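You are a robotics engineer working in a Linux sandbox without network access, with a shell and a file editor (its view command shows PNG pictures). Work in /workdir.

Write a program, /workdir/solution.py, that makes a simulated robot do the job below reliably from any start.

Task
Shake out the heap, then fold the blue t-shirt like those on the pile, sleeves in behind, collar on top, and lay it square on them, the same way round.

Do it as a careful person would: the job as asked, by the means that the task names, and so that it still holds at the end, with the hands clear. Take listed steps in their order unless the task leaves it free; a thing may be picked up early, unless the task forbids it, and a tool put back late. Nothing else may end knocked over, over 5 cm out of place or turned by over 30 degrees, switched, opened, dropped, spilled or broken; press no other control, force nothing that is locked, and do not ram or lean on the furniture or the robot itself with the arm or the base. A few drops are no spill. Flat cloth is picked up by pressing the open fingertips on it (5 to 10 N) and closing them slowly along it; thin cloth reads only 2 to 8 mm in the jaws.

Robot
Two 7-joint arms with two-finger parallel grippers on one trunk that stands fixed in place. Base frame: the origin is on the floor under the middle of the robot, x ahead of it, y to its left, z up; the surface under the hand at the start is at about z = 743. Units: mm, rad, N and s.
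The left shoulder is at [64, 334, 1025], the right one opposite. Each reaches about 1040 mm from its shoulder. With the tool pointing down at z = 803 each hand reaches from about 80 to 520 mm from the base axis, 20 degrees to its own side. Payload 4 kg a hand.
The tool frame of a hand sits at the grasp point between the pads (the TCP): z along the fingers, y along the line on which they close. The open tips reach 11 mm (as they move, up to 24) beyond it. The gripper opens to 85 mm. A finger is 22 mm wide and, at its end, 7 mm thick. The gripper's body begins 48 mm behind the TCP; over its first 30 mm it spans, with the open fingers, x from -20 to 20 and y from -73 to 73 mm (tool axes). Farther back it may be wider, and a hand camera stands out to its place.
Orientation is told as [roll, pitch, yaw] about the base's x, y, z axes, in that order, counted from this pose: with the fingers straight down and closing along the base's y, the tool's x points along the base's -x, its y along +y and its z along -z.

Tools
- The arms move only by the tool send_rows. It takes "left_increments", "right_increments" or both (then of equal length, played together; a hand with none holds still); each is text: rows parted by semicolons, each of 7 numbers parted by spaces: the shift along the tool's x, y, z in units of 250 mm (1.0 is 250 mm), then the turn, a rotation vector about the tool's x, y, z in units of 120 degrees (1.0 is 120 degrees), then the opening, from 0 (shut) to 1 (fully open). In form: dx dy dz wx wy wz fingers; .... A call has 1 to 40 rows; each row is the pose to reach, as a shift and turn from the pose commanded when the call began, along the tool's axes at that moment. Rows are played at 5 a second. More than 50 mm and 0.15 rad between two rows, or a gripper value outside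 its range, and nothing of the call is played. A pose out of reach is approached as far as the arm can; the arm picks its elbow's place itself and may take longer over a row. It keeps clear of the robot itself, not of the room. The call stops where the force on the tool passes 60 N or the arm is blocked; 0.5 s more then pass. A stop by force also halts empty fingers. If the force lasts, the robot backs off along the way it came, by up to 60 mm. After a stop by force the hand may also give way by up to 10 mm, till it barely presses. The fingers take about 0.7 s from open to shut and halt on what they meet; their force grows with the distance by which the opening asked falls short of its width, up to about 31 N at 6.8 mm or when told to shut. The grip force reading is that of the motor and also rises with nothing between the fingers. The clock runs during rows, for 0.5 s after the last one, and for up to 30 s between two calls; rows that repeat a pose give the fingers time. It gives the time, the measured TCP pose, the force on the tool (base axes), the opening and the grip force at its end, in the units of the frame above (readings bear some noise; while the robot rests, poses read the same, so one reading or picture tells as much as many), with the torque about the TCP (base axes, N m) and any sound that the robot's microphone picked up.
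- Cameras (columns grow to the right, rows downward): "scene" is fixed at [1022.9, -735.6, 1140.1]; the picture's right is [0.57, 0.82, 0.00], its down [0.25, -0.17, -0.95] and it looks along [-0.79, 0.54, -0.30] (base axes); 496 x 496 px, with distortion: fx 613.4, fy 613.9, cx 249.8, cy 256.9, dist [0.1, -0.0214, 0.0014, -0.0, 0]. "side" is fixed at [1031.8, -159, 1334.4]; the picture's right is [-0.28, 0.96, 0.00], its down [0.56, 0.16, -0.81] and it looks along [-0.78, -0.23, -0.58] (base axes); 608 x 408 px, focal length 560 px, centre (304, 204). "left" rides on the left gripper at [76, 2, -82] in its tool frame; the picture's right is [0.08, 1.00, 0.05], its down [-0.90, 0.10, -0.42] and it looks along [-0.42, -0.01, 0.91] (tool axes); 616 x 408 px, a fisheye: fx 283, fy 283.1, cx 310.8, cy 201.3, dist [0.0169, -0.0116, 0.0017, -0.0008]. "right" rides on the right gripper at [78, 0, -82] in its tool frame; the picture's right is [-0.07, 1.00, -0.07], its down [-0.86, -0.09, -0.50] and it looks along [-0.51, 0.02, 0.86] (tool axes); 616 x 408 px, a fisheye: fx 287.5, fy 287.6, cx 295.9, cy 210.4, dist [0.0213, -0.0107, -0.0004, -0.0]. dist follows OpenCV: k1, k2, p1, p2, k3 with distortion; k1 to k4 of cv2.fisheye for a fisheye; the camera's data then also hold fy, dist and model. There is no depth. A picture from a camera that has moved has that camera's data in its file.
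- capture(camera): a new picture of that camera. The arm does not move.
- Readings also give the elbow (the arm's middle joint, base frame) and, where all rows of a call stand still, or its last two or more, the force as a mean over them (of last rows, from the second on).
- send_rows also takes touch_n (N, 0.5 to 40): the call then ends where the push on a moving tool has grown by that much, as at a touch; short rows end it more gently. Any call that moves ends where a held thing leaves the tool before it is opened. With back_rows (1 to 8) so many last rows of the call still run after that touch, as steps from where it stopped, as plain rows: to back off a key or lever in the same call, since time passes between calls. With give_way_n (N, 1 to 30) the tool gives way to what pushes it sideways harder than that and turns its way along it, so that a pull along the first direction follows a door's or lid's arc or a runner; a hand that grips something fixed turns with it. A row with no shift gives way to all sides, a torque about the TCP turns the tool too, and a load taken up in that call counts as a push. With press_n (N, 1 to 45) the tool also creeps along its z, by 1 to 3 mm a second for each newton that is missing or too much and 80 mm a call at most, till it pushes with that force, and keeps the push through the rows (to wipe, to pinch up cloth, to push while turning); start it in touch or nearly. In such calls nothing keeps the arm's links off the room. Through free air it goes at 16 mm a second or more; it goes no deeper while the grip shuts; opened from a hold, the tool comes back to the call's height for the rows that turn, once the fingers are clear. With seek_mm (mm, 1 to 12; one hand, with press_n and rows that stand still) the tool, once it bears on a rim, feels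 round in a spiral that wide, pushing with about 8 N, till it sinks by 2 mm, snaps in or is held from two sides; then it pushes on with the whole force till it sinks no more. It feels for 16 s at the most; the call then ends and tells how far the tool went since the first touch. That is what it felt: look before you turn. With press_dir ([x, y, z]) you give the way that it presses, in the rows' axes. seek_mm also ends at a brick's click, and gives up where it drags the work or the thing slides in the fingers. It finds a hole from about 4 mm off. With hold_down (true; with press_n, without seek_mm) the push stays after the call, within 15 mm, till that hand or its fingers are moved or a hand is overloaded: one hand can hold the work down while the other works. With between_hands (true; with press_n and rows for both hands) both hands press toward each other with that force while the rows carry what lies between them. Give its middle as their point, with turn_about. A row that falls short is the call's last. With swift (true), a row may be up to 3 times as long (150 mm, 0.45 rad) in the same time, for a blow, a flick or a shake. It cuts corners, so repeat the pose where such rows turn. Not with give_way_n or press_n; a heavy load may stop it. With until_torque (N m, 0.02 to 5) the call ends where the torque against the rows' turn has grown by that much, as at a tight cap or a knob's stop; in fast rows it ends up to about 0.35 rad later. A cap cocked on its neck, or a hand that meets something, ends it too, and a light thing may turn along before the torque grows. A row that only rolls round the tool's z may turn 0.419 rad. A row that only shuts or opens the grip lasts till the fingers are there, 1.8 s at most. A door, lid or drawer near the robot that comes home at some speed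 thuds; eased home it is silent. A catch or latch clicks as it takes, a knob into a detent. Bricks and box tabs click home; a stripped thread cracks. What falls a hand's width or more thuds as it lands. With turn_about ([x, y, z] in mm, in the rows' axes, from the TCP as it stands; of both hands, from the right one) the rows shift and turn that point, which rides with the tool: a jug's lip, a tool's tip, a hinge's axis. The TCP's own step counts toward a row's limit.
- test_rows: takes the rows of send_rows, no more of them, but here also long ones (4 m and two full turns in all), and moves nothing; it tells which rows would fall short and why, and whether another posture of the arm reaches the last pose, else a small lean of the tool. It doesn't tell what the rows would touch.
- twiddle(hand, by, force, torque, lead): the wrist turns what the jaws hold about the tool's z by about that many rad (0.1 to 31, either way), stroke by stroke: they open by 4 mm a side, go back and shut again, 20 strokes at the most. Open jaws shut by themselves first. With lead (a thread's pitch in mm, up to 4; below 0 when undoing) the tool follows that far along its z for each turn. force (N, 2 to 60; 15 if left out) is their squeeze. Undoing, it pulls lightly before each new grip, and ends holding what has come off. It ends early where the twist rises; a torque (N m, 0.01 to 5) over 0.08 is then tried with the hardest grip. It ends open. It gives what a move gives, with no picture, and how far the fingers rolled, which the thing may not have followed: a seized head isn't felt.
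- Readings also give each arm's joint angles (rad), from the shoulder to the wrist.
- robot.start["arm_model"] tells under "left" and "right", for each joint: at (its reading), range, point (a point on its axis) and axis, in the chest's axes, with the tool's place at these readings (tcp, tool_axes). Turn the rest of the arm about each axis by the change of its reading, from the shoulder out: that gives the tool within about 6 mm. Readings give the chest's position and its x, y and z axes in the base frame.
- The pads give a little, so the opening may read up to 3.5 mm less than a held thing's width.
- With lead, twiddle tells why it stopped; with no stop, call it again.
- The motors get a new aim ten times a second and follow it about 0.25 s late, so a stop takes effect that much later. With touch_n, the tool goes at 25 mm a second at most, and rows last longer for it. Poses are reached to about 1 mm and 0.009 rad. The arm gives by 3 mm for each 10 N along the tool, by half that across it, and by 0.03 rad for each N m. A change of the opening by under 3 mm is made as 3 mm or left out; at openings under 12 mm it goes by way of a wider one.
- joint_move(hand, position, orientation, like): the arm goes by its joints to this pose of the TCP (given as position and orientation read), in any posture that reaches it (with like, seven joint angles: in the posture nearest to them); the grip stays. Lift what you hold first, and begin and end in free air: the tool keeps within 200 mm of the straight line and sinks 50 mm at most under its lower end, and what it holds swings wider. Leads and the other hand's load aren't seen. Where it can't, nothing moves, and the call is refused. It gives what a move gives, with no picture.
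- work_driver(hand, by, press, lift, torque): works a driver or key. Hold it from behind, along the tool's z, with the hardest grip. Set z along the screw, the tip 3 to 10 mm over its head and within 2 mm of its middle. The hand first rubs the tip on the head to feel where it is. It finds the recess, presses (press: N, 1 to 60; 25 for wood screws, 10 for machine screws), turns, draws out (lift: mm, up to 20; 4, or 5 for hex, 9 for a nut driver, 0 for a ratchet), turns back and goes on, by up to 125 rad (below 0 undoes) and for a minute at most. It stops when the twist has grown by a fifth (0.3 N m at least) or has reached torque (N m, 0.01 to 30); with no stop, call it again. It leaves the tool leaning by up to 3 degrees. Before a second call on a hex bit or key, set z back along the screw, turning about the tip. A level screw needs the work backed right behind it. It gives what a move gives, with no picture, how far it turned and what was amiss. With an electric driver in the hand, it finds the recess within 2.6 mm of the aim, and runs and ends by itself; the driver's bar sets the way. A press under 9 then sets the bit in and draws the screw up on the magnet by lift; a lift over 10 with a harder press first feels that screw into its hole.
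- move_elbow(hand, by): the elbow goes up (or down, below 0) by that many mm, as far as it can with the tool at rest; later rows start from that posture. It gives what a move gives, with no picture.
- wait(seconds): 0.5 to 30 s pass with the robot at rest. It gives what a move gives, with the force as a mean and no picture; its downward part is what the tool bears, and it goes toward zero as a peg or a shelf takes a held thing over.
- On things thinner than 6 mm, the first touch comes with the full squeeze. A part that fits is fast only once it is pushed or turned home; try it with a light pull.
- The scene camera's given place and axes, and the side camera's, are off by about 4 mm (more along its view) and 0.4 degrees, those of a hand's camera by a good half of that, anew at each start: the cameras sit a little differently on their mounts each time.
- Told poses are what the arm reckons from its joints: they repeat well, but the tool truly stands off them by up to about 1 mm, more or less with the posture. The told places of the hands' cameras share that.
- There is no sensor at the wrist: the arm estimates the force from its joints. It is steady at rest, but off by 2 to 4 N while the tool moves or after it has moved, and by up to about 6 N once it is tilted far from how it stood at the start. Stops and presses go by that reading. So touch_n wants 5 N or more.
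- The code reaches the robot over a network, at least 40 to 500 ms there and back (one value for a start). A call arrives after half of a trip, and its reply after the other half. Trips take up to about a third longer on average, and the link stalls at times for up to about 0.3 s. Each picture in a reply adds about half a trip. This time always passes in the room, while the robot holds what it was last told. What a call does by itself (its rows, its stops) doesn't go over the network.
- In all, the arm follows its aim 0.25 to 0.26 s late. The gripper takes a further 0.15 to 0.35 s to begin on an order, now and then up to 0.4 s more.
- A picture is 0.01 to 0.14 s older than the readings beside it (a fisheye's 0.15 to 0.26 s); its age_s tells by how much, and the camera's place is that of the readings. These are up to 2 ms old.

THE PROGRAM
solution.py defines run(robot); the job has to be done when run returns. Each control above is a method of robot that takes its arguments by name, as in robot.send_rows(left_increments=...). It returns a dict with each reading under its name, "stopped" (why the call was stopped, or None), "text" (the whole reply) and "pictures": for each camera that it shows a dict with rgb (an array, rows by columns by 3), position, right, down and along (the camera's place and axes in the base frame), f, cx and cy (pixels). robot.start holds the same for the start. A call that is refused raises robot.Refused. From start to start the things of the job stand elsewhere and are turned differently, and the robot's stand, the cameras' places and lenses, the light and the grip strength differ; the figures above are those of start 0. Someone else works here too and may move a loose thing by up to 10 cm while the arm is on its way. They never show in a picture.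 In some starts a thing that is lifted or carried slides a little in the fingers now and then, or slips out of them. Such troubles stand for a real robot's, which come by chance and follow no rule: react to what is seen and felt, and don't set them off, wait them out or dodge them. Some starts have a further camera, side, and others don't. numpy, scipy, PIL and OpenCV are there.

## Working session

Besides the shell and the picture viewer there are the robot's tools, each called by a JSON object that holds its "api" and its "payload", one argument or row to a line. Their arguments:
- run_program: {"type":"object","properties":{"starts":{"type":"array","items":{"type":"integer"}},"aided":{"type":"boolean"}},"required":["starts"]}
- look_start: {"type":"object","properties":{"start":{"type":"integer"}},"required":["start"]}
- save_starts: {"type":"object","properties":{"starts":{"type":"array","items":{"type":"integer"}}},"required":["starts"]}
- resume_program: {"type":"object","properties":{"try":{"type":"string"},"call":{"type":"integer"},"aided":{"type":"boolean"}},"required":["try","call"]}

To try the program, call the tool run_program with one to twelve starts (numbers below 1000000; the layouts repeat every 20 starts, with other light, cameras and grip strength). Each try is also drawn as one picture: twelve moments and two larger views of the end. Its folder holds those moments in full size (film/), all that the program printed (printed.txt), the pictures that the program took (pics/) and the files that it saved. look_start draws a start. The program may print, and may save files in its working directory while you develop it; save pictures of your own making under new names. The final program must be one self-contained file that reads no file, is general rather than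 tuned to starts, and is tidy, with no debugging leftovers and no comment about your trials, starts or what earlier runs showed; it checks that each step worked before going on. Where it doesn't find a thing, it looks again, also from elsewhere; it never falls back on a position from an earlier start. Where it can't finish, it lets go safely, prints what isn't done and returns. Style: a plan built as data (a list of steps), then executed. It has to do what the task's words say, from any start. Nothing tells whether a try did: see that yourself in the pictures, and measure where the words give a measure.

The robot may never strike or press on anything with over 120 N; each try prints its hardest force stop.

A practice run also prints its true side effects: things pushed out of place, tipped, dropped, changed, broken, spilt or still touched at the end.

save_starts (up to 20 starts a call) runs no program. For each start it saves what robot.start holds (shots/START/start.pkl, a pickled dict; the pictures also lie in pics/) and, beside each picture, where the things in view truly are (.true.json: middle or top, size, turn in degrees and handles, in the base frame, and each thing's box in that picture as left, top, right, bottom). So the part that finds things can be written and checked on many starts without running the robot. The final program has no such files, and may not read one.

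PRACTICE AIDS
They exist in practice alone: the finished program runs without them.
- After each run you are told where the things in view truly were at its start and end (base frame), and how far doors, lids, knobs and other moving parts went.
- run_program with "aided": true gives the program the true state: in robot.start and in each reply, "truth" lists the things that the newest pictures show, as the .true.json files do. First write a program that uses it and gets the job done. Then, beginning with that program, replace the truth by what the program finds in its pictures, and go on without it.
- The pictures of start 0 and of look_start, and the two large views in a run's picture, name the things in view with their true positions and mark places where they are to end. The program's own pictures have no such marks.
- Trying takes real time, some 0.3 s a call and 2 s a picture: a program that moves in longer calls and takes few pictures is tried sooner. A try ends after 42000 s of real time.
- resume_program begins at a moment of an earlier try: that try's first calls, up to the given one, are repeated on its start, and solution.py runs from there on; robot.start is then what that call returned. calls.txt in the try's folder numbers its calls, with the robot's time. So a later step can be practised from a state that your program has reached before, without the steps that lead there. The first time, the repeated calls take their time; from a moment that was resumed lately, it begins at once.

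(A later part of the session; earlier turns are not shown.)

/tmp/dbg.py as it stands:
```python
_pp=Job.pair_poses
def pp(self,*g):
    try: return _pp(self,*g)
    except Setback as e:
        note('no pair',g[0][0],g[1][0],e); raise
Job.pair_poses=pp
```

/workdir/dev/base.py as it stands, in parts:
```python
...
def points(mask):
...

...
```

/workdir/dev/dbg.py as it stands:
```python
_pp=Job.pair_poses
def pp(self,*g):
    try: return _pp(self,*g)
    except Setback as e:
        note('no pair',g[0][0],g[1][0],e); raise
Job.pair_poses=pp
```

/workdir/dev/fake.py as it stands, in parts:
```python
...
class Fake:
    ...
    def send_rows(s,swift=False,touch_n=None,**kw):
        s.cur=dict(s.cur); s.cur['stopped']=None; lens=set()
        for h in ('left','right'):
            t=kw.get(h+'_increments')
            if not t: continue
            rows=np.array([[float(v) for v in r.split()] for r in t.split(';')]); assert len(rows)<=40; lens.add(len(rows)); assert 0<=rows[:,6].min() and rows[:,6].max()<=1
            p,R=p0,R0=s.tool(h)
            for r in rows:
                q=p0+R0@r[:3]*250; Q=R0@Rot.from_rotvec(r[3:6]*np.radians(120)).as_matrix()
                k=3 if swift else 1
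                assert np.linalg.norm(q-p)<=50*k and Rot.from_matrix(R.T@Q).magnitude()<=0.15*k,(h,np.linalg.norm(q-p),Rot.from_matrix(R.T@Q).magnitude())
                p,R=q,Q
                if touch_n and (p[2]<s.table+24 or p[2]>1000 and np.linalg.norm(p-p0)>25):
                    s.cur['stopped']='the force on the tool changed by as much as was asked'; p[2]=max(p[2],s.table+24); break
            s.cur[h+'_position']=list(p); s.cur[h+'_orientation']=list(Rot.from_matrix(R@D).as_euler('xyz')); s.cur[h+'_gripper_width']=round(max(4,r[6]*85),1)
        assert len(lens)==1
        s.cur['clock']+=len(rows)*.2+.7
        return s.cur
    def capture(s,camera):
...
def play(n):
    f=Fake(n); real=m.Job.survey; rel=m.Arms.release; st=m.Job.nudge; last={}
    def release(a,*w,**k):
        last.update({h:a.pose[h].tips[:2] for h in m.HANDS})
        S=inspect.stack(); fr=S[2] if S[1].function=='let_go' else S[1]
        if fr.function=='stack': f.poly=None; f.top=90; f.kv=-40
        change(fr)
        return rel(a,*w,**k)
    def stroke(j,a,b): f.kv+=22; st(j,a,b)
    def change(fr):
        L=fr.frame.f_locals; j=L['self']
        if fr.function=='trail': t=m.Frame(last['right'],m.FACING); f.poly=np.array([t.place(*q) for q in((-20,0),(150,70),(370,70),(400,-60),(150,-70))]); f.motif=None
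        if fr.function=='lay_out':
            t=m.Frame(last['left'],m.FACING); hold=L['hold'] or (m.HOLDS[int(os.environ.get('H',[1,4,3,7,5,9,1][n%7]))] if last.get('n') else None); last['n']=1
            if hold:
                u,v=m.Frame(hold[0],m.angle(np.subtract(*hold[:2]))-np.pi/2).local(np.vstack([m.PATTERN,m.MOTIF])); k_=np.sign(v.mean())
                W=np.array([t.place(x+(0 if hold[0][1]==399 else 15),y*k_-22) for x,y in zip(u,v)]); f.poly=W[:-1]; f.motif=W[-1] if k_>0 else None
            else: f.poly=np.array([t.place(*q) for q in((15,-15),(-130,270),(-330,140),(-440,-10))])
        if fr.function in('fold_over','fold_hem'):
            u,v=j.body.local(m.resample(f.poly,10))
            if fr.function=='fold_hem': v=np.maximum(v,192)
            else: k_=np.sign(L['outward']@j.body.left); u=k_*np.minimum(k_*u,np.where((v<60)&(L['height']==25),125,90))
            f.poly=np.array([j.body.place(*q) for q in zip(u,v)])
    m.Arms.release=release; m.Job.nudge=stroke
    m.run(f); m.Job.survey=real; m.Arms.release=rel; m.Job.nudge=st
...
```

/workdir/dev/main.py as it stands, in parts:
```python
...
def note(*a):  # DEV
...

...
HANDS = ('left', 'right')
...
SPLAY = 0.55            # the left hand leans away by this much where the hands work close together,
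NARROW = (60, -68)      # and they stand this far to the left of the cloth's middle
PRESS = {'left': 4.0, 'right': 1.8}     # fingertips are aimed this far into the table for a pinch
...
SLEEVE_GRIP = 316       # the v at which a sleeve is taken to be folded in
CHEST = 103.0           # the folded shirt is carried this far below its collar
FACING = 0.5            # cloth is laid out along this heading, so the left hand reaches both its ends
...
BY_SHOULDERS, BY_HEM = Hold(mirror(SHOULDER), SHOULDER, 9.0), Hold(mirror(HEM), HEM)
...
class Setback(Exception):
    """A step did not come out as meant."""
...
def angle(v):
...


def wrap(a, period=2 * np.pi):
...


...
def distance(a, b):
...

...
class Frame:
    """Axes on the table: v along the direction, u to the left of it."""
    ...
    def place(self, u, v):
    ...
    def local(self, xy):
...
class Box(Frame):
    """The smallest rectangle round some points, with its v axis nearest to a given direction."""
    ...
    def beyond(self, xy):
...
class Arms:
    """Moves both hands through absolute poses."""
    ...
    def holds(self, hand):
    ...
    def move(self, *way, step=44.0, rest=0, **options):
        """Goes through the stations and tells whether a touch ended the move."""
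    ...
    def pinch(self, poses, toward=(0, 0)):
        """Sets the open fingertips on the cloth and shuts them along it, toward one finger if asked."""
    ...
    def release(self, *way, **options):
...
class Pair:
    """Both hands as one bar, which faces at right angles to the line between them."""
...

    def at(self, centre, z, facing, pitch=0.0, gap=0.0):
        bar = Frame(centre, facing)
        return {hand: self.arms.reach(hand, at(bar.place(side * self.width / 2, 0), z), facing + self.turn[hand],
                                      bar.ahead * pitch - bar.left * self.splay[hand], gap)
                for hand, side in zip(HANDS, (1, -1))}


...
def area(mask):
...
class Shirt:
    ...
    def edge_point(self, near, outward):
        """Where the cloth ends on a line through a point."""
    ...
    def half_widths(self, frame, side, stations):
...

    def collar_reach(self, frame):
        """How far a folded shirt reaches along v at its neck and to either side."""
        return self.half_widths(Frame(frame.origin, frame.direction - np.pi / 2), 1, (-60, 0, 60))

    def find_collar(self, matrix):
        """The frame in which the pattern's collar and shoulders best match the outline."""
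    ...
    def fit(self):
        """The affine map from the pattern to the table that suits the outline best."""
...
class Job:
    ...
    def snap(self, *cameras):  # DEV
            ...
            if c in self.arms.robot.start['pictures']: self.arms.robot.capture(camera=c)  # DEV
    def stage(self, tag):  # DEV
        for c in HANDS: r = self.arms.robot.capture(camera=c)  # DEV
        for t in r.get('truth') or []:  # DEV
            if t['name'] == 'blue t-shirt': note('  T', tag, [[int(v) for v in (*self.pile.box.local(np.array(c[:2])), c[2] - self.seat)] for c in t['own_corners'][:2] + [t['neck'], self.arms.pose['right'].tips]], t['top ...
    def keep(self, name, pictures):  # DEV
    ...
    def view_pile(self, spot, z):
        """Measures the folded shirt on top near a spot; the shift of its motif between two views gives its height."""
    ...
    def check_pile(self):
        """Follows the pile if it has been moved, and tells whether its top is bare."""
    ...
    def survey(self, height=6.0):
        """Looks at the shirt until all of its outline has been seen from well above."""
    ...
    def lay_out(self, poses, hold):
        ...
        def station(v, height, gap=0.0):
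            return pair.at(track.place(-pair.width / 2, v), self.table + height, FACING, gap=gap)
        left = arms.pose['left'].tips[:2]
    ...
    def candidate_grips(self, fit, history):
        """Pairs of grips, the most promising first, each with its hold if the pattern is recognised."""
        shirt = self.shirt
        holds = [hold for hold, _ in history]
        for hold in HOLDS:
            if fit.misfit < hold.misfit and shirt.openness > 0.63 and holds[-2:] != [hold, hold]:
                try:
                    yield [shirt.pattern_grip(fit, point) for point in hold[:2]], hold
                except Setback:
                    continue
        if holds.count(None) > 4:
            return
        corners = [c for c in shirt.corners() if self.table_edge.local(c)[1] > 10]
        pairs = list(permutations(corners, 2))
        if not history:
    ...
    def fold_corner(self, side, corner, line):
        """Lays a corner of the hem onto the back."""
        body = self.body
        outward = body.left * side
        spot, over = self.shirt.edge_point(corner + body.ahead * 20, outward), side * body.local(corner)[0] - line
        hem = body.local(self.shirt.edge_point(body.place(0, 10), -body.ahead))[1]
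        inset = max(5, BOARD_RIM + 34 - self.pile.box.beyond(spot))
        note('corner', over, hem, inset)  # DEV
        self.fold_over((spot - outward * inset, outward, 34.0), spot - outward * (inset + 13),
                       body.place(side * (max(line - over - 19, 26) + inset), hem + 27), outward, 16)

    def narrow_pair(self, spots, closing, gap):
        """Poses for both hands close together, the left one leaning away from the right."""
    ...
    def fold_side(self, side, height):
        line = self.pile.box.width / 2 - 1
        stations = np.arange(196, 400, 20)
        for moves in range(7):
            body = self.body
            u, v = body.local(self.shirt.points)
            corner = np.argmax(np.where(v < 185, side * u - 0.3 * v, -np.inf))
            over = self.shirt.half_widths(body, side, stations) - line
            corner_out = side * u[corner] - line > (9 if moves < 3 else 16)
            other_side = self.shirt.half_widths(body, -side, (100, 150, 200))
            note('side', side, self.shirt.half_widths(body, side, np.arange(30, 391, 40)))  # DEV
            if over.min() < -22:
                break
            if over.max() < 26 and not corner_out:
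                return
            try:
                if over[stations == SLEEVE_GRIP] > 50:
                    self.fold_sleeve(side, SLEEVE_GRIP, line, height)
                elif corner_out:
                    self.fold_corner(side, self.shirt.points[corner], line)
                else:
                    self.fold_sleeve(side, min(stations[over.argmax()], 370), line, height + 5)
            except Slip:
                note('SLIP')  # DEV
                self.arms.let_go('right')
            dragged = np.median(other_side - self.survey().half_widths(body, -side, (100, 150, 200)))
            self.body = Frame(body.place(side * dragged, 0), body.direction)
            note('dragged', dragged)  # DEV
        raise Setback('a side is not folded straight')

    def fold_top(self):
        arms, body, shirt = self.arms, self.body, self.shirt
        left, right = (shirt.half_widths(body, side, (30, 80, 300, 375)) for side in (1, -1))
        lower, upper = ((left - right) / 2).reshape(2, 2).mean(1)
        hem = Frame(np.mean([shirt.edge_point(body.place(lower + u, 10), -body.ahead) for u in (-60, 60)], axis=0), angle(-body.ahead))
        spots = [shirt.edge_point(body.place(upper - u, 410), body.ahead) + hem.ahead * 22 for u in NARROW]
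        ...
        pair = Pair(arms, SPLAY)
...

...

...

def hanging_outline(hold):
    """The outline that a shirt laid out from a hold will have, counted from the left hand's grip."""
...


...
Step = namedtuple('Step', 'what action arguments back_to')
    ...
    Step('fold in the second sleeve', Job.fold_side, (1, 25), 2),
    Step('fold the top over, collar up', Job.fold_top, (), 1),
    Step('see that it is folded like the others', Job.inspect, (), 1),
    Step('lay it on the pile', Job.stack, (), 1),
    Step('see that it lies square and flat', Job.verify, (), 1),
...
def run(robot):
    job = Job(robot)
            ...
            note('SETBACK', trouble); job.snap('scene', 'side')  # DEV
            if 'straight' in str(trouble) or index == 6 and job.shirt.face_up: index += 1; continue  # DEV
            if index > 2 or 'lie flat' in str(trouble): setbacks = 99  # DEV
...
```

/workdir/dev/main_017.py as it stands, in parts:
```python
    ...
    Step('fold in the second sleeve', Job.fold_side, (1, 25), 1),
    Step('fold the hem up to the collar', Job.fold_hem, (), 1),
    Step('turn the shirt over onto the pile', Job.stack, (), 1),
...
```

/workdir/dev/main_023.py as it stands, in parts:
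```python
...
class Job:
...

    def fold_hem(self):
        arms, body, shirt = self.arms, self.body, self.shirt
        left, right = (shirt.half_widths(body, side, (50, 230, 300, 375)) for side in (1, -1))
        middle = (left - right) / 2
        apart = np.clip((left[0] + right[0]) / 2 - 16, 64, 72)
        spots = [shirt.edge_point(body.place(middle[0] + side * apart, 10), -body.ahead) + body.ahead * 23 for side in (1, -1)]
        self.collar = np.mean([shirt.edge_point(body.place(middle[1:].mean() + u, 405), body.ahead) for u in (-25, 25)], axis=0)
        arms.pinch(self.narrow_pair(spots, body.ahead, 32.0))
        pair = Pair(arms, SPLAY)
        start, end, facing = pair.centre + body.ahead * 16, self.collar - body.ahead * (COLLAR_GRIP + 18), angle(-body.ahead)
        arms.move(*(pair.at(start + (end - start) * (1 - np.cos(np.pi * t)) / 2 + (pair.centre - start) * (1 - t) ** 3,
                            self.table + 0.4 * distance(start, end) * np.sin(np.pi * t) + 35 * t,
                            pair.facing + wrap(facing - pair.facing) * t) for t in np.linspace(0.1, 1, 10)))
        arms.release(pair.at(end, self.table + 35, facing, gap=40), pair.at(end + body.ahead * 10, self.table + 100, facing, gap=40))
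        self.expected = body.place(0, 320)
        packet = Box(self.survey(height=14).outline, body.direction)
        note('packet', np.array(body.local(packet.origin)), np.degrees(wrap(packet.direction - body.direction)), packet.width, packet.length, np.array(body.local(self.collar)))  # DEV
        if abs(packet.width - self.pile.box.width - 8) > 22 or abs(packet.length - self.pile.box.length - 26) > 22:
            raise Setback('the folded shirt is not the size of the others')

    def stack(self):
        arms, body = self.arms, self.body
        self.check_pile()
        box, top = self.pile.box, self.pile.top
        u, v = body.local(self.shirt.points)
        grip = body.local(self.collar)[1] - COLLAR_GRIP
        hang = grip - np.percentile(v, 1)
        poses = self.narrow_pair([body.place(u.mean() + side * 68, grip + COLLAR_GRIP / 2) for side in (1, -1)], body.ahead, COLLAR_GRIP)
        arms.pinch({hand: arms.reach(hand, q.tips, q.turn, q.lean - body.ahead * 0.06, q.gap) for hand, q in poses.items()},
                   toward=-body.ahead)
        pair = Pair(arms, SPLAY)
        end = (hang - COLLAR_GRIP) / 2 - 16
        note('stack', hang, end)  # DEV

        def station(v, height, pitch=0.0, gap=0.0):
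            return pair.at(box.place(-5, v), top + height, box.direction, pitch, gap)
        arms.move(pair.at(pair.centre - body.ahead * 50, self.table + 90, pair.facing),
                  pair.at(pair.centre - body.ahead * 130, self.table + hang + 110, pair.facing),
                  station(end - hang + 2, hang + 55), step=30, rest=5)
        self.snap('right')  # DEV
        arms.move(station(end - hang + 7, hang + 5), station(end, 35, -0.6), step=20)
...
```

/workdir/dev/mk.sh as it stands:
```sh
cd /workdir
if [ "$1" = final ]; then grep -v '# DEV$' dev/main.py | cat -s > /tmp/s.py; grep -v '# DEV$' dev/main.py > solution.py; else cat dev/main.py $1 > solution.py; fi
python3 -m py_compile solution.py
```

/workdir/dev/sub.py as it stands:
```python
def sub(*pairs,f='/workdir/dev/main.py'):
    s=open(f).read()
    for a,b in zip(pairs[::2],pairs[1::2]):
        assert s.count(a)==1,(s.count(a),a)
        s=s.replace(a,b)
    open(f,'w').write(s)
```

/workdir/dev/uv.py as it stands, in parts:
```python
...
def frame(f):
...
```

View /workdir/dev/o.png

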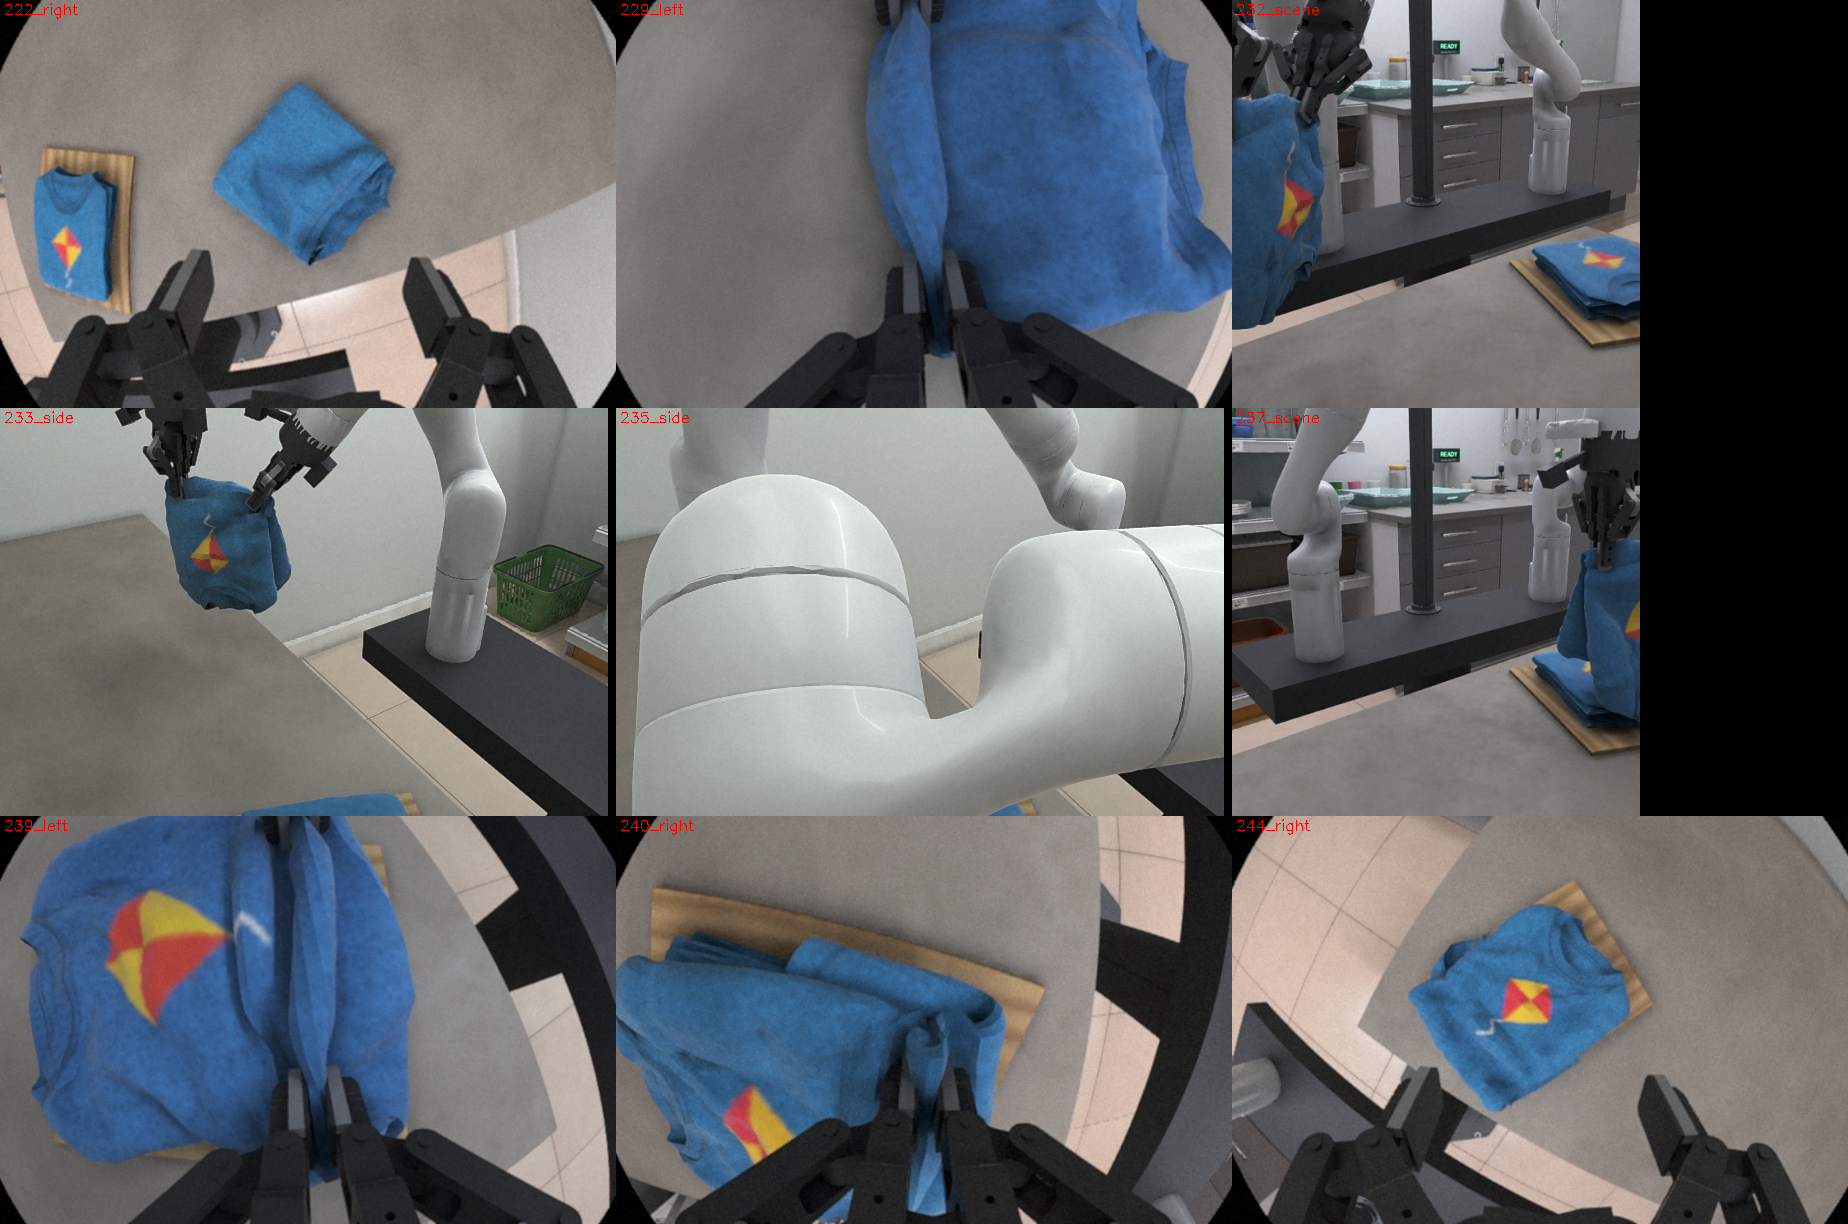

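```bash
cd /workdir/dev; cp main.py main_032.py; python3 - <<'E'
from sub import sub
s=open('main.py').read()
a=s.index("    def fold_top(self):"); b=s.index("def hanging_outline(hold):")
s=s[:a]+'''    def fold_hem(self):
        arms, body, shirt = self.arms, self.body, self.shirt
        left, right = (shirt.half_widths(body, side, (20, 50, 300, 375)) for side in (1, -1))
        lower, upper = ((left - right) / 2).reshape(2, 2).mean(1)
        neck = Frame(np.mean([shirt.edge_point(body.place(upper + u, 405), body.ahead) for u in (-25, 25)], axis=0), angle(-body.ahead))
        spots = [shirt.edge_point(body.place(lower - u, 10), neck.ahead) - neck.ahead * 23 for u in NARROW]
        arms.pinch(self.narrow_pair(spots, neck.ahead, 32.0))
        pair = Pair(arms, SPLAY)
        start, end = pair.centre, neck.place(np.mean(NARROW), 36)

        def station(share, height, gap=0.0):
            return pair.at(start + (end - start) * share, self.table + height,
                           pair.facing + wrap(neck.direction - pair.facing) * share, gap)
        arms.move(station(0.045, 40), station(0.12, 80), station(0.24, 115), station(0.4, 130), station(0.6, 112),
                  station(0.82, 72), station(1, 38), step=36)
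        arms.release(station(1, 38, 36), station(1.04, 100, 36))
        self.expected = neck.place(0, 105)

    def inspect(self):
        shirt, others = self.survey(height=14), self.pile.box
        packet = self.packet = Box(shirt.outline, angle(-self.body.ahead))
        note('packet', packet.origin, np.degrees(wrap(packet.direction - self.body.direction, np.pi)), packet.width, packet.length, area(shirt.mask) / packet.width / packet.length); self.stage('hem', packet)  # DEV
        if abs(packet.width - others.width - 9) > 19 or abs(packet.length - others.length) > 18:
            raise Setback('the folded shirt is not the size of the others')
        if area(shirt.mask) < 0.8 * packet.width * packet.length:
            raise Setback('the folded shirt is not square')

    def stack(self):
        arms, packet = self.arms, self.packet
        if not self.check_pile():
            raise Setback('the top of the pile is not bare')
        spots = [self.shirt.edge_point(packet.place(u, packet.length / 2), packet.ahead) - packet.ahead * 16 for u in NARROW]
        arms.pinch(self.narrow_pair(spots, packet.ahead, 48.0), toward=-packet.ahead)
        pair, box = Pair(arms, SPLAY), self.pile.box

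        def station(v, height, gap=0.0):
            return pair.at(box.place(np.mean(NARROW), v), self.seat + height, box.direction, gap)
        # Hanging by its fold, the shirt turns its front away; drawn in over the pile's far edge, it lies down smooth.
        arms.move(*(pair.at(pair.centre - packet.ahead * back, self.table + height, pair.facing)
                    for back, height in ((25, 70), (130, 175), (140, 275))), station(150, 225), station(150, 162), step=33, rest=1)
        self.stage('above', box)  # DEV
        arms.move(station(105, 151), station(-46, 34), station(-67, 16), step=22)
        self.stage('laid', box)  # DEV
        arms.release(station(-67, 16, 30), rest=2)
        arms.move(station(-110, 16, 30), station(-110, 120, 30), step=25)

    def verify(self):
        box = self.pile.box
        seen = self.view_pile(box.origin, self.seat + 22)
        self.keep('top', self.last_views); self.snap('scene')  # DEV
        if not seen or seen.top < self.pile.top + 12:
            raise Setback('the shirt does not lie folded on the pile')
        note('motif', np.array(box.local(seen.motif)), np.array(box.local(seen.box.origin)), np.degrees(wrap(seen.box.direction - box.direction, np.pi / 2)), box.beyond(seen.box.points).max())  # DEV
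        if distance(seen.motif, self.pile.motif + box.ahead * 8) > 17 or box.beyond(seen.box.points).max() > 20:
            raise Setback('the shirt does not lie square on the pile')


'''+s[b:]
open('main.py','w').write(s)
sub("CHEST = 103.0           # the folded shirt is carried this far below its collar",
"TAPER = 15.0            # the hem is folded in by this much more, so that its flaps stay shut when it hangs",
"NARROW = (60, -68) ","NARROW = (53, -63) ",
'''    def collar_reach(self, frame):
        """How far a folded shirt reaches along v at its neck and to either side."""
        return self.half_widths(Frame(frame.origin, frame.direction - np.pi / 2), 1, (-60, 0, 60))

''',"",
"def at(self, centre, z, facing, pitch=0.0, gap=0.0):","def at(self, centre, z, facing, gap=0.0):",
"bar.ahead * pitch - bar.left * self.splay[hand], gap)","-bar.left * self.splay[hand], gap)",
"self.table + height, FACING, gap=gap)","self.table + height, FACING, gap)",
"max(line - over - 19, 26) + inset","max(line - over - 19, -2) + inset",
"self.fold_corner(side, self.shirt.points[corner], line)","self.fold_corner(side, self.shirt.points[corner], line - TAPER)",
"Step('fold the top over, collar up', Job.fold_top, (), 1)","Step('fold the hem up to the collar', Job.fold_hem, (), 1)",
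"Step('lay it on the pile',","Step('lay it on the pile, collar on top',",
"or index == 6 and job.shirt.face_up: index","or index == 6: index",
"""    def stage(self, tag):  # DEV
        for c in HANDS: r = self.arms.robot.capture(camera=c)  # DEV
""","""    def stage(self, tag, frame):  # DEV
        r = self.arms.robot.capture(camera='right')  # DEV
""",
"(*self.pile.box.local(np.array(c[:2])), c[2] - self.seat)] for c in t['own_corners'][:2] +","(*frame.local(np.array(c[:2])), c[2] - self.seat)] for c in t['own_corners'] +",
"""            if fit.misfit < hold.misfit and shirt.openness > 0.63 and holds[-2:] != [hold, hold]:
""","""            worn_out = (holds[-2:] if hold == BY_SHOULDERS else holds).count(hold) > 1
            if fit.misfit < hold.misfit and shirt.openness > 0.63 and not worn_out:
""")
sub("f=Fake(n); real=m.Job.survey; rel=m.Arms.release; st=m.Job.nudge; last={}","f=Fake(n); real=m.Job.survey; rel=m.Arms.release; last={}",
"f.poly=None; f.top=90; f.kv=-40","f.poly=None; f.top=70; f.kv=-5",
"    def stroke(j,a,b): f.kv+=22; st(j,a,b)\n","",
"m.Arms.release=release; m.Job.nudge=stroke","m.Arms.release=release","; m.Job.nudge=st","",
"v=np.maximum(v,192)","v=np.maximum(v,220)",
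"""                if touch_n and (p[2]<s.table+24 or""","""                floor=s.table+24+(49 if np.linalg.norm(p[:2]-s.pile.origin)<80 else 0)
                if touch_n and (p[2]<floor or""","max(p[2],s.table+24)","max(p[2],floor)",f='fake.py')
E
cd ..; sh dev/mk.sh dev/dbg.py; (python3 dev/fake.py 11 4 8 1 14 & python3 dev/fake.py 16 7 13 2 10; wait) 2>&1 | tail -30
```

```text
11 The shirt lies folded on the pile.
4 The shirt lies folded on the pile.
8 The shirt lies folded on the pile.
1 The shirt lies folded on the pile.
14 The shirt lies folded on the pile.
16 The shirt lies folded on the pile.
7 The shirt lies folded on the pile.
13 The shirt lies folded on the pile.
2 The shirt lies folded on the pile.
10 The shirt lies folded on the pile.
```

{"api": "run_program", "payload": {
  "starts": [100,102,103,105,106,107,110,111,113,114,115,119],
  "aided": true
}}

```text
start 100: the program ran to its end; ended at 429 s after 199 calls; force stops 0; side effects: none; picture: runs/035_start100/film.png
truly, at the start (base frame, mm): blue t-shirt middle [583.0, -373.0, 770.0], its own corners (two of the hem, then the upper outer ends) [[632.0, -416.0, 744.0], [644.0, -325.0, 744.0], [629.0, -288.0, 744.0], [587.0, -466.0, 744.0]], the middle of its top edge [503.0, -310.0, 744.0], 20% lying open; folded blue t-shirt middle [521.0, -49.0, 782.0], turned -111.0 degrees; folded blue t-shirt middle [527.0, -47.0, 761.0], turned -113.0 degrees; pile board middle [525.0, -48.0, 747.0], turned -112.0 degrees
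truly, at the end (base frame, mm): blue t-shirt middle [514.0, -42.0, 806.0], its own corners (two of the hem, then the upper outer ends) [[640.0, -14.0, 800.0], [568.0, -160.0, 806.0], [555.0, -78.0, 797.0], [519.0, 4.0, 813.0]], the middle of its top edge [618.0, -74.0, 794.0], 28% lying open; folded blue t-shirt middle [520.0, -49.0, 782.0], turned -111.0 degrees; folded blue t-shirt middle [527.0, -47.0, 761.0], turned -113.0 degrees; pile board middle [525.0, -48.0, 747.0], turned -112.0 degrees
The shirt lies folded on the pile.

start 102: the program ran to its end; ended at 461 s after 257 calls; force stops 0; side effects: none; picture: runs/035_start102/film.png
truly, at the start (base frame, mm): blue t-shirt middle [566.0, -388.0, 761.0], its own corners (two of the hem, then the upper outer ends) [[555.0, -453.0, 735.0], [638.0, -415.0, 735.0], [662.0, -382.0, 734.0], [489.0, -441.0, 734.0]], the middle of its top edge [577.0, -287.0, 735.0], 20% lying open; folded blue t-shirt middle [555.0, -16.0, 773.0], turned -78.0 degrees; folded blue t-shirt middle [564.0, -6.0, 751.0], turned -80.0 degrees; pile board middle [558.0, -12.0, 737.0], turned -79.0 degrees
truly, at the end (base frame, mm): blue t-shirt middle [543.0, -6.0, 798.0], its own corners (two of the hem, then the upper outer ends) [[622.0, 65.0, 803.0], [624.0, -37.0, 800.0], [566.0, -8.0, 788.0], [524.0, 23.0, 815.0]], the middle of its top edge [654.0, 20.0, 785.0], 28% lying open; folded blue t-shirt middle [555.0, -16.0, 773.0], turned -78.0 degrees; folded blue t-shirt middle [564.0, -6.0, 751.0], turned -80.0 degrees; pile board middle [558.0, -12.0, 737.0], turned -79.0 degrees
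Could not see that it lies square and flat: the shirt does not lie square on the pile.
Not done: see that it lies square and flat.

start 103: the program ran to its end; ended at 368 s after 202 calls; force stops 0; side effects: none; picture: runs/035_start103/film.png
truly, at the start (base frame, mm): blue t-shirt middle [595.0, -309.0, 775.0], its own corners (two of the hem, then the upper outer ends) [[620.0, -249.0, 749.0], [530.0, -268.0, 749.0], [500.0, -295.0, 749.0], [682.0, -275.0, 749.0]], the middle of its top edge [563.0, -406.0, 749.0], 20% lying open; folded blue t-shirt middle [594.0, -33.0, 787.0], turned -54.0 degrees; folded blue t-shirt middle [599.0, -31.0, 765.0], turned -55.0 degrees; pile board middle [596.0, -28.0, 751.0], turned -54.0 degrees
truly, at the end (base frame, mm): blue t-shirt middle [588.0, -22.0, 811.0], its own corners (two of the hem, then the upper outer ends) [[616.0, 69.0, 803.0], [673.0, -4.0, 802.0], [621.0, -21.0, 808.0], [594.0, 45.0, 813.0]], the middle of its top edge [678.0, 53.0, 794.0], 29% lying open; folded blue t-shirt middle [594.0, -33.0, 787.0], turned -54.0 degrees
Could not see that it lies square and flat: the shirt does not lie square on the pile.
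Not done: see that it lies square and flat.

start 105: the program ran to its end; ended at 919 s after 479 calls; force stops 0; side effects: none; picture: runs/035_start105/film.png
truly, at the start (base frame, mm): blue t-shirt middle [576.0, -355.0, 760.0], its own corners (two of the hem, then the upper outer ends) [[580.0, -289.0, 734.0], [501.0, -336.0, 734.0], [481.0, -371.0, 733.0], [647.0, -295.0, 733.0]], the middle of its top edge [576.0, -457.0, 734.0], 20% lying open; folded blue t-shirt middle [536.0, -59.0, 771.0], turned -62.0 degrees; folded blue t-shirt middle [542.0, -57.0, 750.0], turned -64.0 degrees; pile board middle [538.0, -54.0, 736.0], turned -63.0 degrees
truly, at the end (base frame, mm): blue t-shirt middle [537.0, -455.0, 741.0], its own corners (two of the hem, then the upper outer ends) [[662.0, -265.0, 734.0], [777.0, -491.0, 741.0], [603.0, -625.0, 742.0], [374.0, -334.0, 733.0]], the middle of its top edge [451.0, -507.0, 746.0], 76% lying open
Could not spread the shirt on its front: the shirt is not in the fingers.
Could not spread the shirt on its front: the shirt is not in the fingers.
Could not spread the shirt on its front: the fingers missed the cloth.
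Not done: spread the shirt on its front; fold in the first sleeve; fold in the second sleeve; fold the hem up to the collar; see that it is folded like the others; lay it on the pile, collar on top; see that it lies square and flat.

start 106: the program ran to its end; ended at 436 s after 196 calls; force stops 0; side effects: none; picture: runs/035_start106/film.png
truly, at the start (base frame, mm): blue t-shirt middle [561.0, -424.0, 765.0], its own corners (two of the hem, then the upper outer ends) [[623.0, -402.0, 739.0], [549.0, -348.0, 739.0], [509.0, -343.0, 738.0], [645.0, -465.0, 738.0]], the middle of its top edge [468.0, -464.0, 739.0], 20% lying open; folded blue t-shirt middle [556.0, -69.0, 776.0], turned -103.0 degrees; folded blue t-shirt middle [563.0, -74.0, 755.0], turned -105.0 degrees; pile board middle [561.0, -67.0, 741.0], turned -104.0 degrees
truly, at the end (base frame, mm): blue t-shirt middle [517.0, -527.0, 753.0], its own corners (two of the hem, then the upper outer ends) [[584.0, -514.0, 739.0], [644.0, -748.0, 751.0], [532.0, -552.0, 738.0], [428.0, -364.0, 750.0]], the middle of its top edge [484.0, -408.0, 741.0], 41% lying open
Could not spread the shirt on its front: the shirt is not in the fingers.
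Could not spread the shirt on its front: the shirt is not in the fingers.
Could not spread the shirt on its front: the shirt is not in the fingers.
Not done: spread the shirt on its front; fold in the first sleeve; fold in the second sleeve; fold the hem up to the collar; see that it is folded like the others; lay it on the pile, collar on top; see that it lies square and flat.

start 107: the program ran to its end; ended at 354 s after 180 calls; force stops 0; side effects: none; picture: runs/035_start107/film.png
truly, at the start (base frame, mm): blue t-shirt middle [618.0, -300.0, 765.0], its own corners (two of the hem, then the upper outer ends) [[662.0, -252.0, 739.0], [571.0, -239.0, 739.0], [533.0, -253.0, 738.0], [711.0, -298.0, 738.0]], the middle of its top edge [554.0, -379.0, 739.0], 20% lying open; folded blue t-shirt middle [574.0, 83.0, 776.0], turned -91.0 degrees; folded blue t-shirt middle [582.0, 78.0, 755.0], turned -92.0 degrees; pile board middle [578.0, 86.0, 741.0], turned -92.0 degrees
truly, at the end (base frame, mm): blue t-shirt middle [576.0, 97.0, 801.0], its own corners (two of the hem, then the upper outer ends) [[647.0, 179.0, 786.0], [651.0, 78.0, 792.0], [640.0, 95.0, 794.0], [583.0, 139.0, 809.0]], the middle of its top edge [688.0, 106.0, 787.0], 29% lying open; folded blue t-shirt middle [574.0, 83.0, 776.0], turned -91.0 degrees; folded blue t-shirt middle [582.0, 78.0, 755.0], turned -92.0 degrees; pile board middle [578.0, 86.0, 741.0], turned -92.0 degrees
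Could not see that it lies square and flat: the shirt does not lie square on the pile.
Not done: see that it lies square and flat.

start 110: the program ran to its end; ended at 534 s after 257 calls; force stops 0; side effects: none; picture: runs/035_start110/film.png
truly, at the start (base frame, mm): blue t-shirt middle [516.0, -454.0, 777.0], its own corners (two of the hem, then the upper outer ends) [[516.0, -519.0, 751.0], [592.0, -468.0, 751.0], [610.0, -431.0, 751.0], [449.0, -519.0, 751.0]], the middle of its top edge [509.0, -352.0, 751.0], 20% lying open; folded blue t-shirt middle [478.0, -99.0, 789.0], turned -97.0 degrees; folded blue t-shirt middle [485.0, -101.0, 767.0], turned -99.0 degrees; pile board middle [482.0, -97.0, 753.0], turned -98.0 degrees
truly, at the end (base frame, mm): blue t-shirt middle [543.0, -503.0, 755.0], its own corners (two of the hem, then the upper outer ends) [[707.0, -308.0, 762.0], [793.0, -577.0, 754.0], [542.0, -661.0, 758.0], [397.0, -330.0, 753.0]], the middle of its top edge [362.0, -562.0, 752.0], 85% lying open
Could not spread the shirt on its front: the shirt does not come to lie flat.
Not done: spread the shirt on its front; fold in the first sleeve; fold in the second sleeve; fold the hem up to the collar; see that it is folded like the others; lay it on the pile, collar on top; see that it lies square and flat.

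start 111: the program ran to its end; ended at 866 s after 446 calls; force stops 0; side effects: none; picture: runs/035_start111/film.png
truly, at the start (base frame, mm): blue t-shirt middle [538.0, -435.0, 767.0], its own corners (two of the hem, then the upper outer ends) [[473.0, -428.0, 741.0], [516.0, -509.0, 741.0], [550.0, -530.0, 740.0], [481.0, -361.0, 740.0]], the middle of its top edge [640.0, -439.0, 741.0], 20% lying open; folded blue t-shirt middle [568.0, -150.0, 778.0], turned -97.0 degrees; folded blue t-shirt middle [576.0, -153.0, 757.0], turned -99.0 degrees; pile board middle [573.0, -148.0, 743.0], turned -98.0 degrees
truly, at the end (base frame, mm): blue t-shirt middle [536.0, -553.0, 744.0], its own corners (two of the hem, then the upper outer ends) [[629.0, -304.0, 747.0], [811.0, -560.0, 744.0], [587.0, -756.0, 741.0], [318.0, -428.0, 746.0]], the middle of its top edge [457.0, -632.0, 752.0], 85% lying open
Could not spread the shirt on its front: the shirt is not in the fingers.
Could not spread the shirt on its front: the shirt is not in the fingers.
Could not spread the shirt on its front: the shirt does not come to lie flat.
Not done: spread the shirt on its front; fold in the first sleeve; fold in the second sleeve; fold the hem up to the collar; see that it is folded like the others; lay it on the pile, collar on top; see that it lies square and flat.

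start 113: the program ran to its end; ended at 429 s after 219 calls; force stops 0; side effects: none; picture: runs/035_start113/film.png
truly, at the start (base frame, mm): blue t-shirt middle [502.0, -464.0, 770.0], its own corners (two of the hem, then the upper outer ends) [[513.0, -399.0, 744.0], [430.0, -437.0, 744.0], [406.0, -470.0, 743.0], [579.0, -411.0, 743.0]], the middle of its top edge [491.0, -565.0, 744.0], 20% lying open; folded blue t-shirt middle [505.0, -153.0, 781.0], turned -83.0 degrees; folded blue t-shirt middle [515.0, -144.0, 760.0], turned -85.0 degrees; pile board middle [509.0, -150.0, 746.0], turned -84.0 degrees
truly, at the end (base frame, mm): blue t-shirt middle [502.0, -148.0, 804.0], its own corners (two of the hem, then the upper outer ends) [[595.0, -73.0, 797.0], [605.0, -162.0, 801.0], [543.0, -98.0, 807.0], [517.0, -116.0, 805.0]], the middle of its top edge [608.0, -139.0, 798.0], 27% lying open; folded blue t-shirt middle [505.0, -153.0, 781.0], turned -83.0 degrees; folded blue t-shirt middle [515.0, -144.0, 760.0], turned -85.0 degrees; pile board middle [509.0, -150.0, 746.0], turned -84.0 degrees
The shirt lies folded on the pile.

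start 114: the program ran to its end; ended at 413 s after 223 calls; force stops 0; side effects: none; picture: runs/035_start114/film.png
truly, at the start (base frame, mm): blue t-shirt middle [586.0, -378.0, 772.0], its own corners (two of the hem, then the upper outer ends) [[643.0, -345.0, 746.0], [560.0, -305.0, 746.0], [519.0, -308.0, 745.0], [676.0, -403.0, 745.0]], the middle of its top edge [502.0, -435.0, 746.0], 20% lying open; folded blue t-shirt middle [602.0, -93.0, 784.0], turned -58.0 degrees; folded blue t-shirt middle [607.0, -91.0, 762.0], turned -59.0 degrees; pile board middle [604.0, -88.0, 748.0], turned -58.0 degrees
truly, at the end (base frame, mm): blue t-shirt middle [599.0, -101.0, 807.0], its own corners (two of the hem, then the upper outer ends) [[641.0, 21.0, 803.0], [719.0, -119.0, 797.0], [614.0, -36.0, 801.0], [592.0, -69.0, 811.0]], the middle of its top edge [698.0, -44.0, 795.0], 30% lying open; folded blue t-shirt middle [602.0, -93.0, 784.0], turned -58.0 degrees; folded blue t-shirt middle [607.0, -91.0, 762.0], turned -59.0 degrees; pile board middle [604.0, -88.0, 748.0], turned -58.0 degrees
The shirt lies folded on the pile.

start 115: the program ran to its end; ended at 398 s after 216 calls; force stops 0; side effects: none; picture: runs/035_start115/film.png
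truly, at the start (base frame, mm): blue t-shirt middle [615.0, -341.0, 765.0], its own corners (two of the hem, then the upper outer ends) [[669.0, -378.0, 739.0], [670.0, -286.0, 739.0], [650.0, -251.0, 738.0], [631.0, -433.0, 738.0]], the middle of its top edge [528.0, -288.0, 739.0], 20% lying open; folded blue t-shirt middle [488.0, 7.0, 776.0], turned -74.0 degrees; folded blue t-shirt middle [496.0, 17.0, 755.0], turned -76.0 degrees; pile board middle [491.0, 10.0, 741.0], turned -75.0 degrees
truly, at the end (base frame, mm): blue t-shirt middle [484.0, 17.0, 799.0], its own corners (two of the hem, then the upper outer ends) [[571.0, 99.0, 797.0], [617.0, -5.0, 797.0], [501.0, -37.0, 802.0], [476.0, 50.0, 802.0]], the middle of its top edge [582.0, 54.0, 792.0], 27% lying open; folded blue t-shirt middle [488.0, 7.0, 776.0], turned -74.0 degrees; folded blue t-shirt middle [496.0, 17.0, 755.0], turned -76.0 degrees; pile board middle [491.0, 10.0, 741.0], turned -75.0 degrees
The shirt lies folded on the pile.

start 119: the program ran to its end; ended at 758 s after 406 calls; force stops 0; side effects: none; picture: runs/035_start119/film.png
truly, at the start (base frame, mm): blue t-shirt middle [578.0, -384.0, 771.0], its own corners (two of the hem, then the upper outer ends) [[575.0, -320.0, 746.0], [540.0, -353.0, 752.0], [486.0, -371.0, 746.0], [668.0, -361.0, 746.0]], the middle of its top edge [543.0, -485.0, 747.0], 21% lying open; folded blue t-shirt middle [570.0, -21.0, 784.0], turned -88.0 degrees; folded blue t-shirt middle [578.0, -18.0, 763.0], turned -89.0 degrees; pile board middle [573.0, -18.0, 749.0], turned -88.0 degrees
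truly, at the end (base frame, mm): blue t-shirt middle [571.0, -15.0, 804.0], its own corners (two of the hem, then the upper outer ends) [[665.0, 113.0, 754.0], [669.0, -61.0, 801.0], [615.0, 33.0, 799.0], [574.0, -35.0, 814.0]], the middle of its top edge [683.0, -11.0, 795.0], 30% lying open; folded blue t-shirt middle [570.0, -21.0, 784.0], turned -88.0 degrees; folded blue t-shirt middle [578.0, -18.0, 763.0], turned -89.0 degrees
Could not spread the shirt on its front: the shirt is not in the fingers.
Could not see that it lies square and flat: the shirt does not lie square on the pile.
Not done: see that it lies square and flat.
```

```bash
cd /workdir; ls; ls dev; ls runs | tail -30; wc -l dev/main.py
```

```text
__pycache__
dev
pics
runs
shots
solution.py
start0
base.py
crop.py
data.py
dbg.py
e1.py
e10.py
e2.py
e3.py
e4.py
e5.py
e6.py
e7.py
e8.py
e9.py
fake.py
fit.py
fold.py
geo.py
h.py
job.py
k2.py
lg.sh
main.py
main_016.py
main_017.py
main_019.py
main_023.py
main_027.py
main_032.py
maps.py
mk.sh
mont.py
o.png
o1.png
ov0.png
ov1.png
overview.py
real.py
sl.py
sub.py
sum.sh
sv.py
t1.py
t2.py
t3.py
t4.py
t5.py
t6.py
t7.py
t8.py
t9.py
top.py
tv.py
uv.py
vs.py
x1.py
x2.py
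x3.py
x4.py
x5.py
x6.py
x7.py
zoom.py
023_start94
023_start96
023_start97
023_start98
023_start99
024_start60
025_start60
026_start60
027_start60
028_start60
029_start60
030_start60
031_start0
031_start20
031_start60
032_start60
033_start60
034_start60
035_start100
035_start102
035_start103
035_start105
035_start106
035_start107
035_start110
035_start111
035_start113
035_start114
035_start115
035_start119
1108 dev/main.py
```

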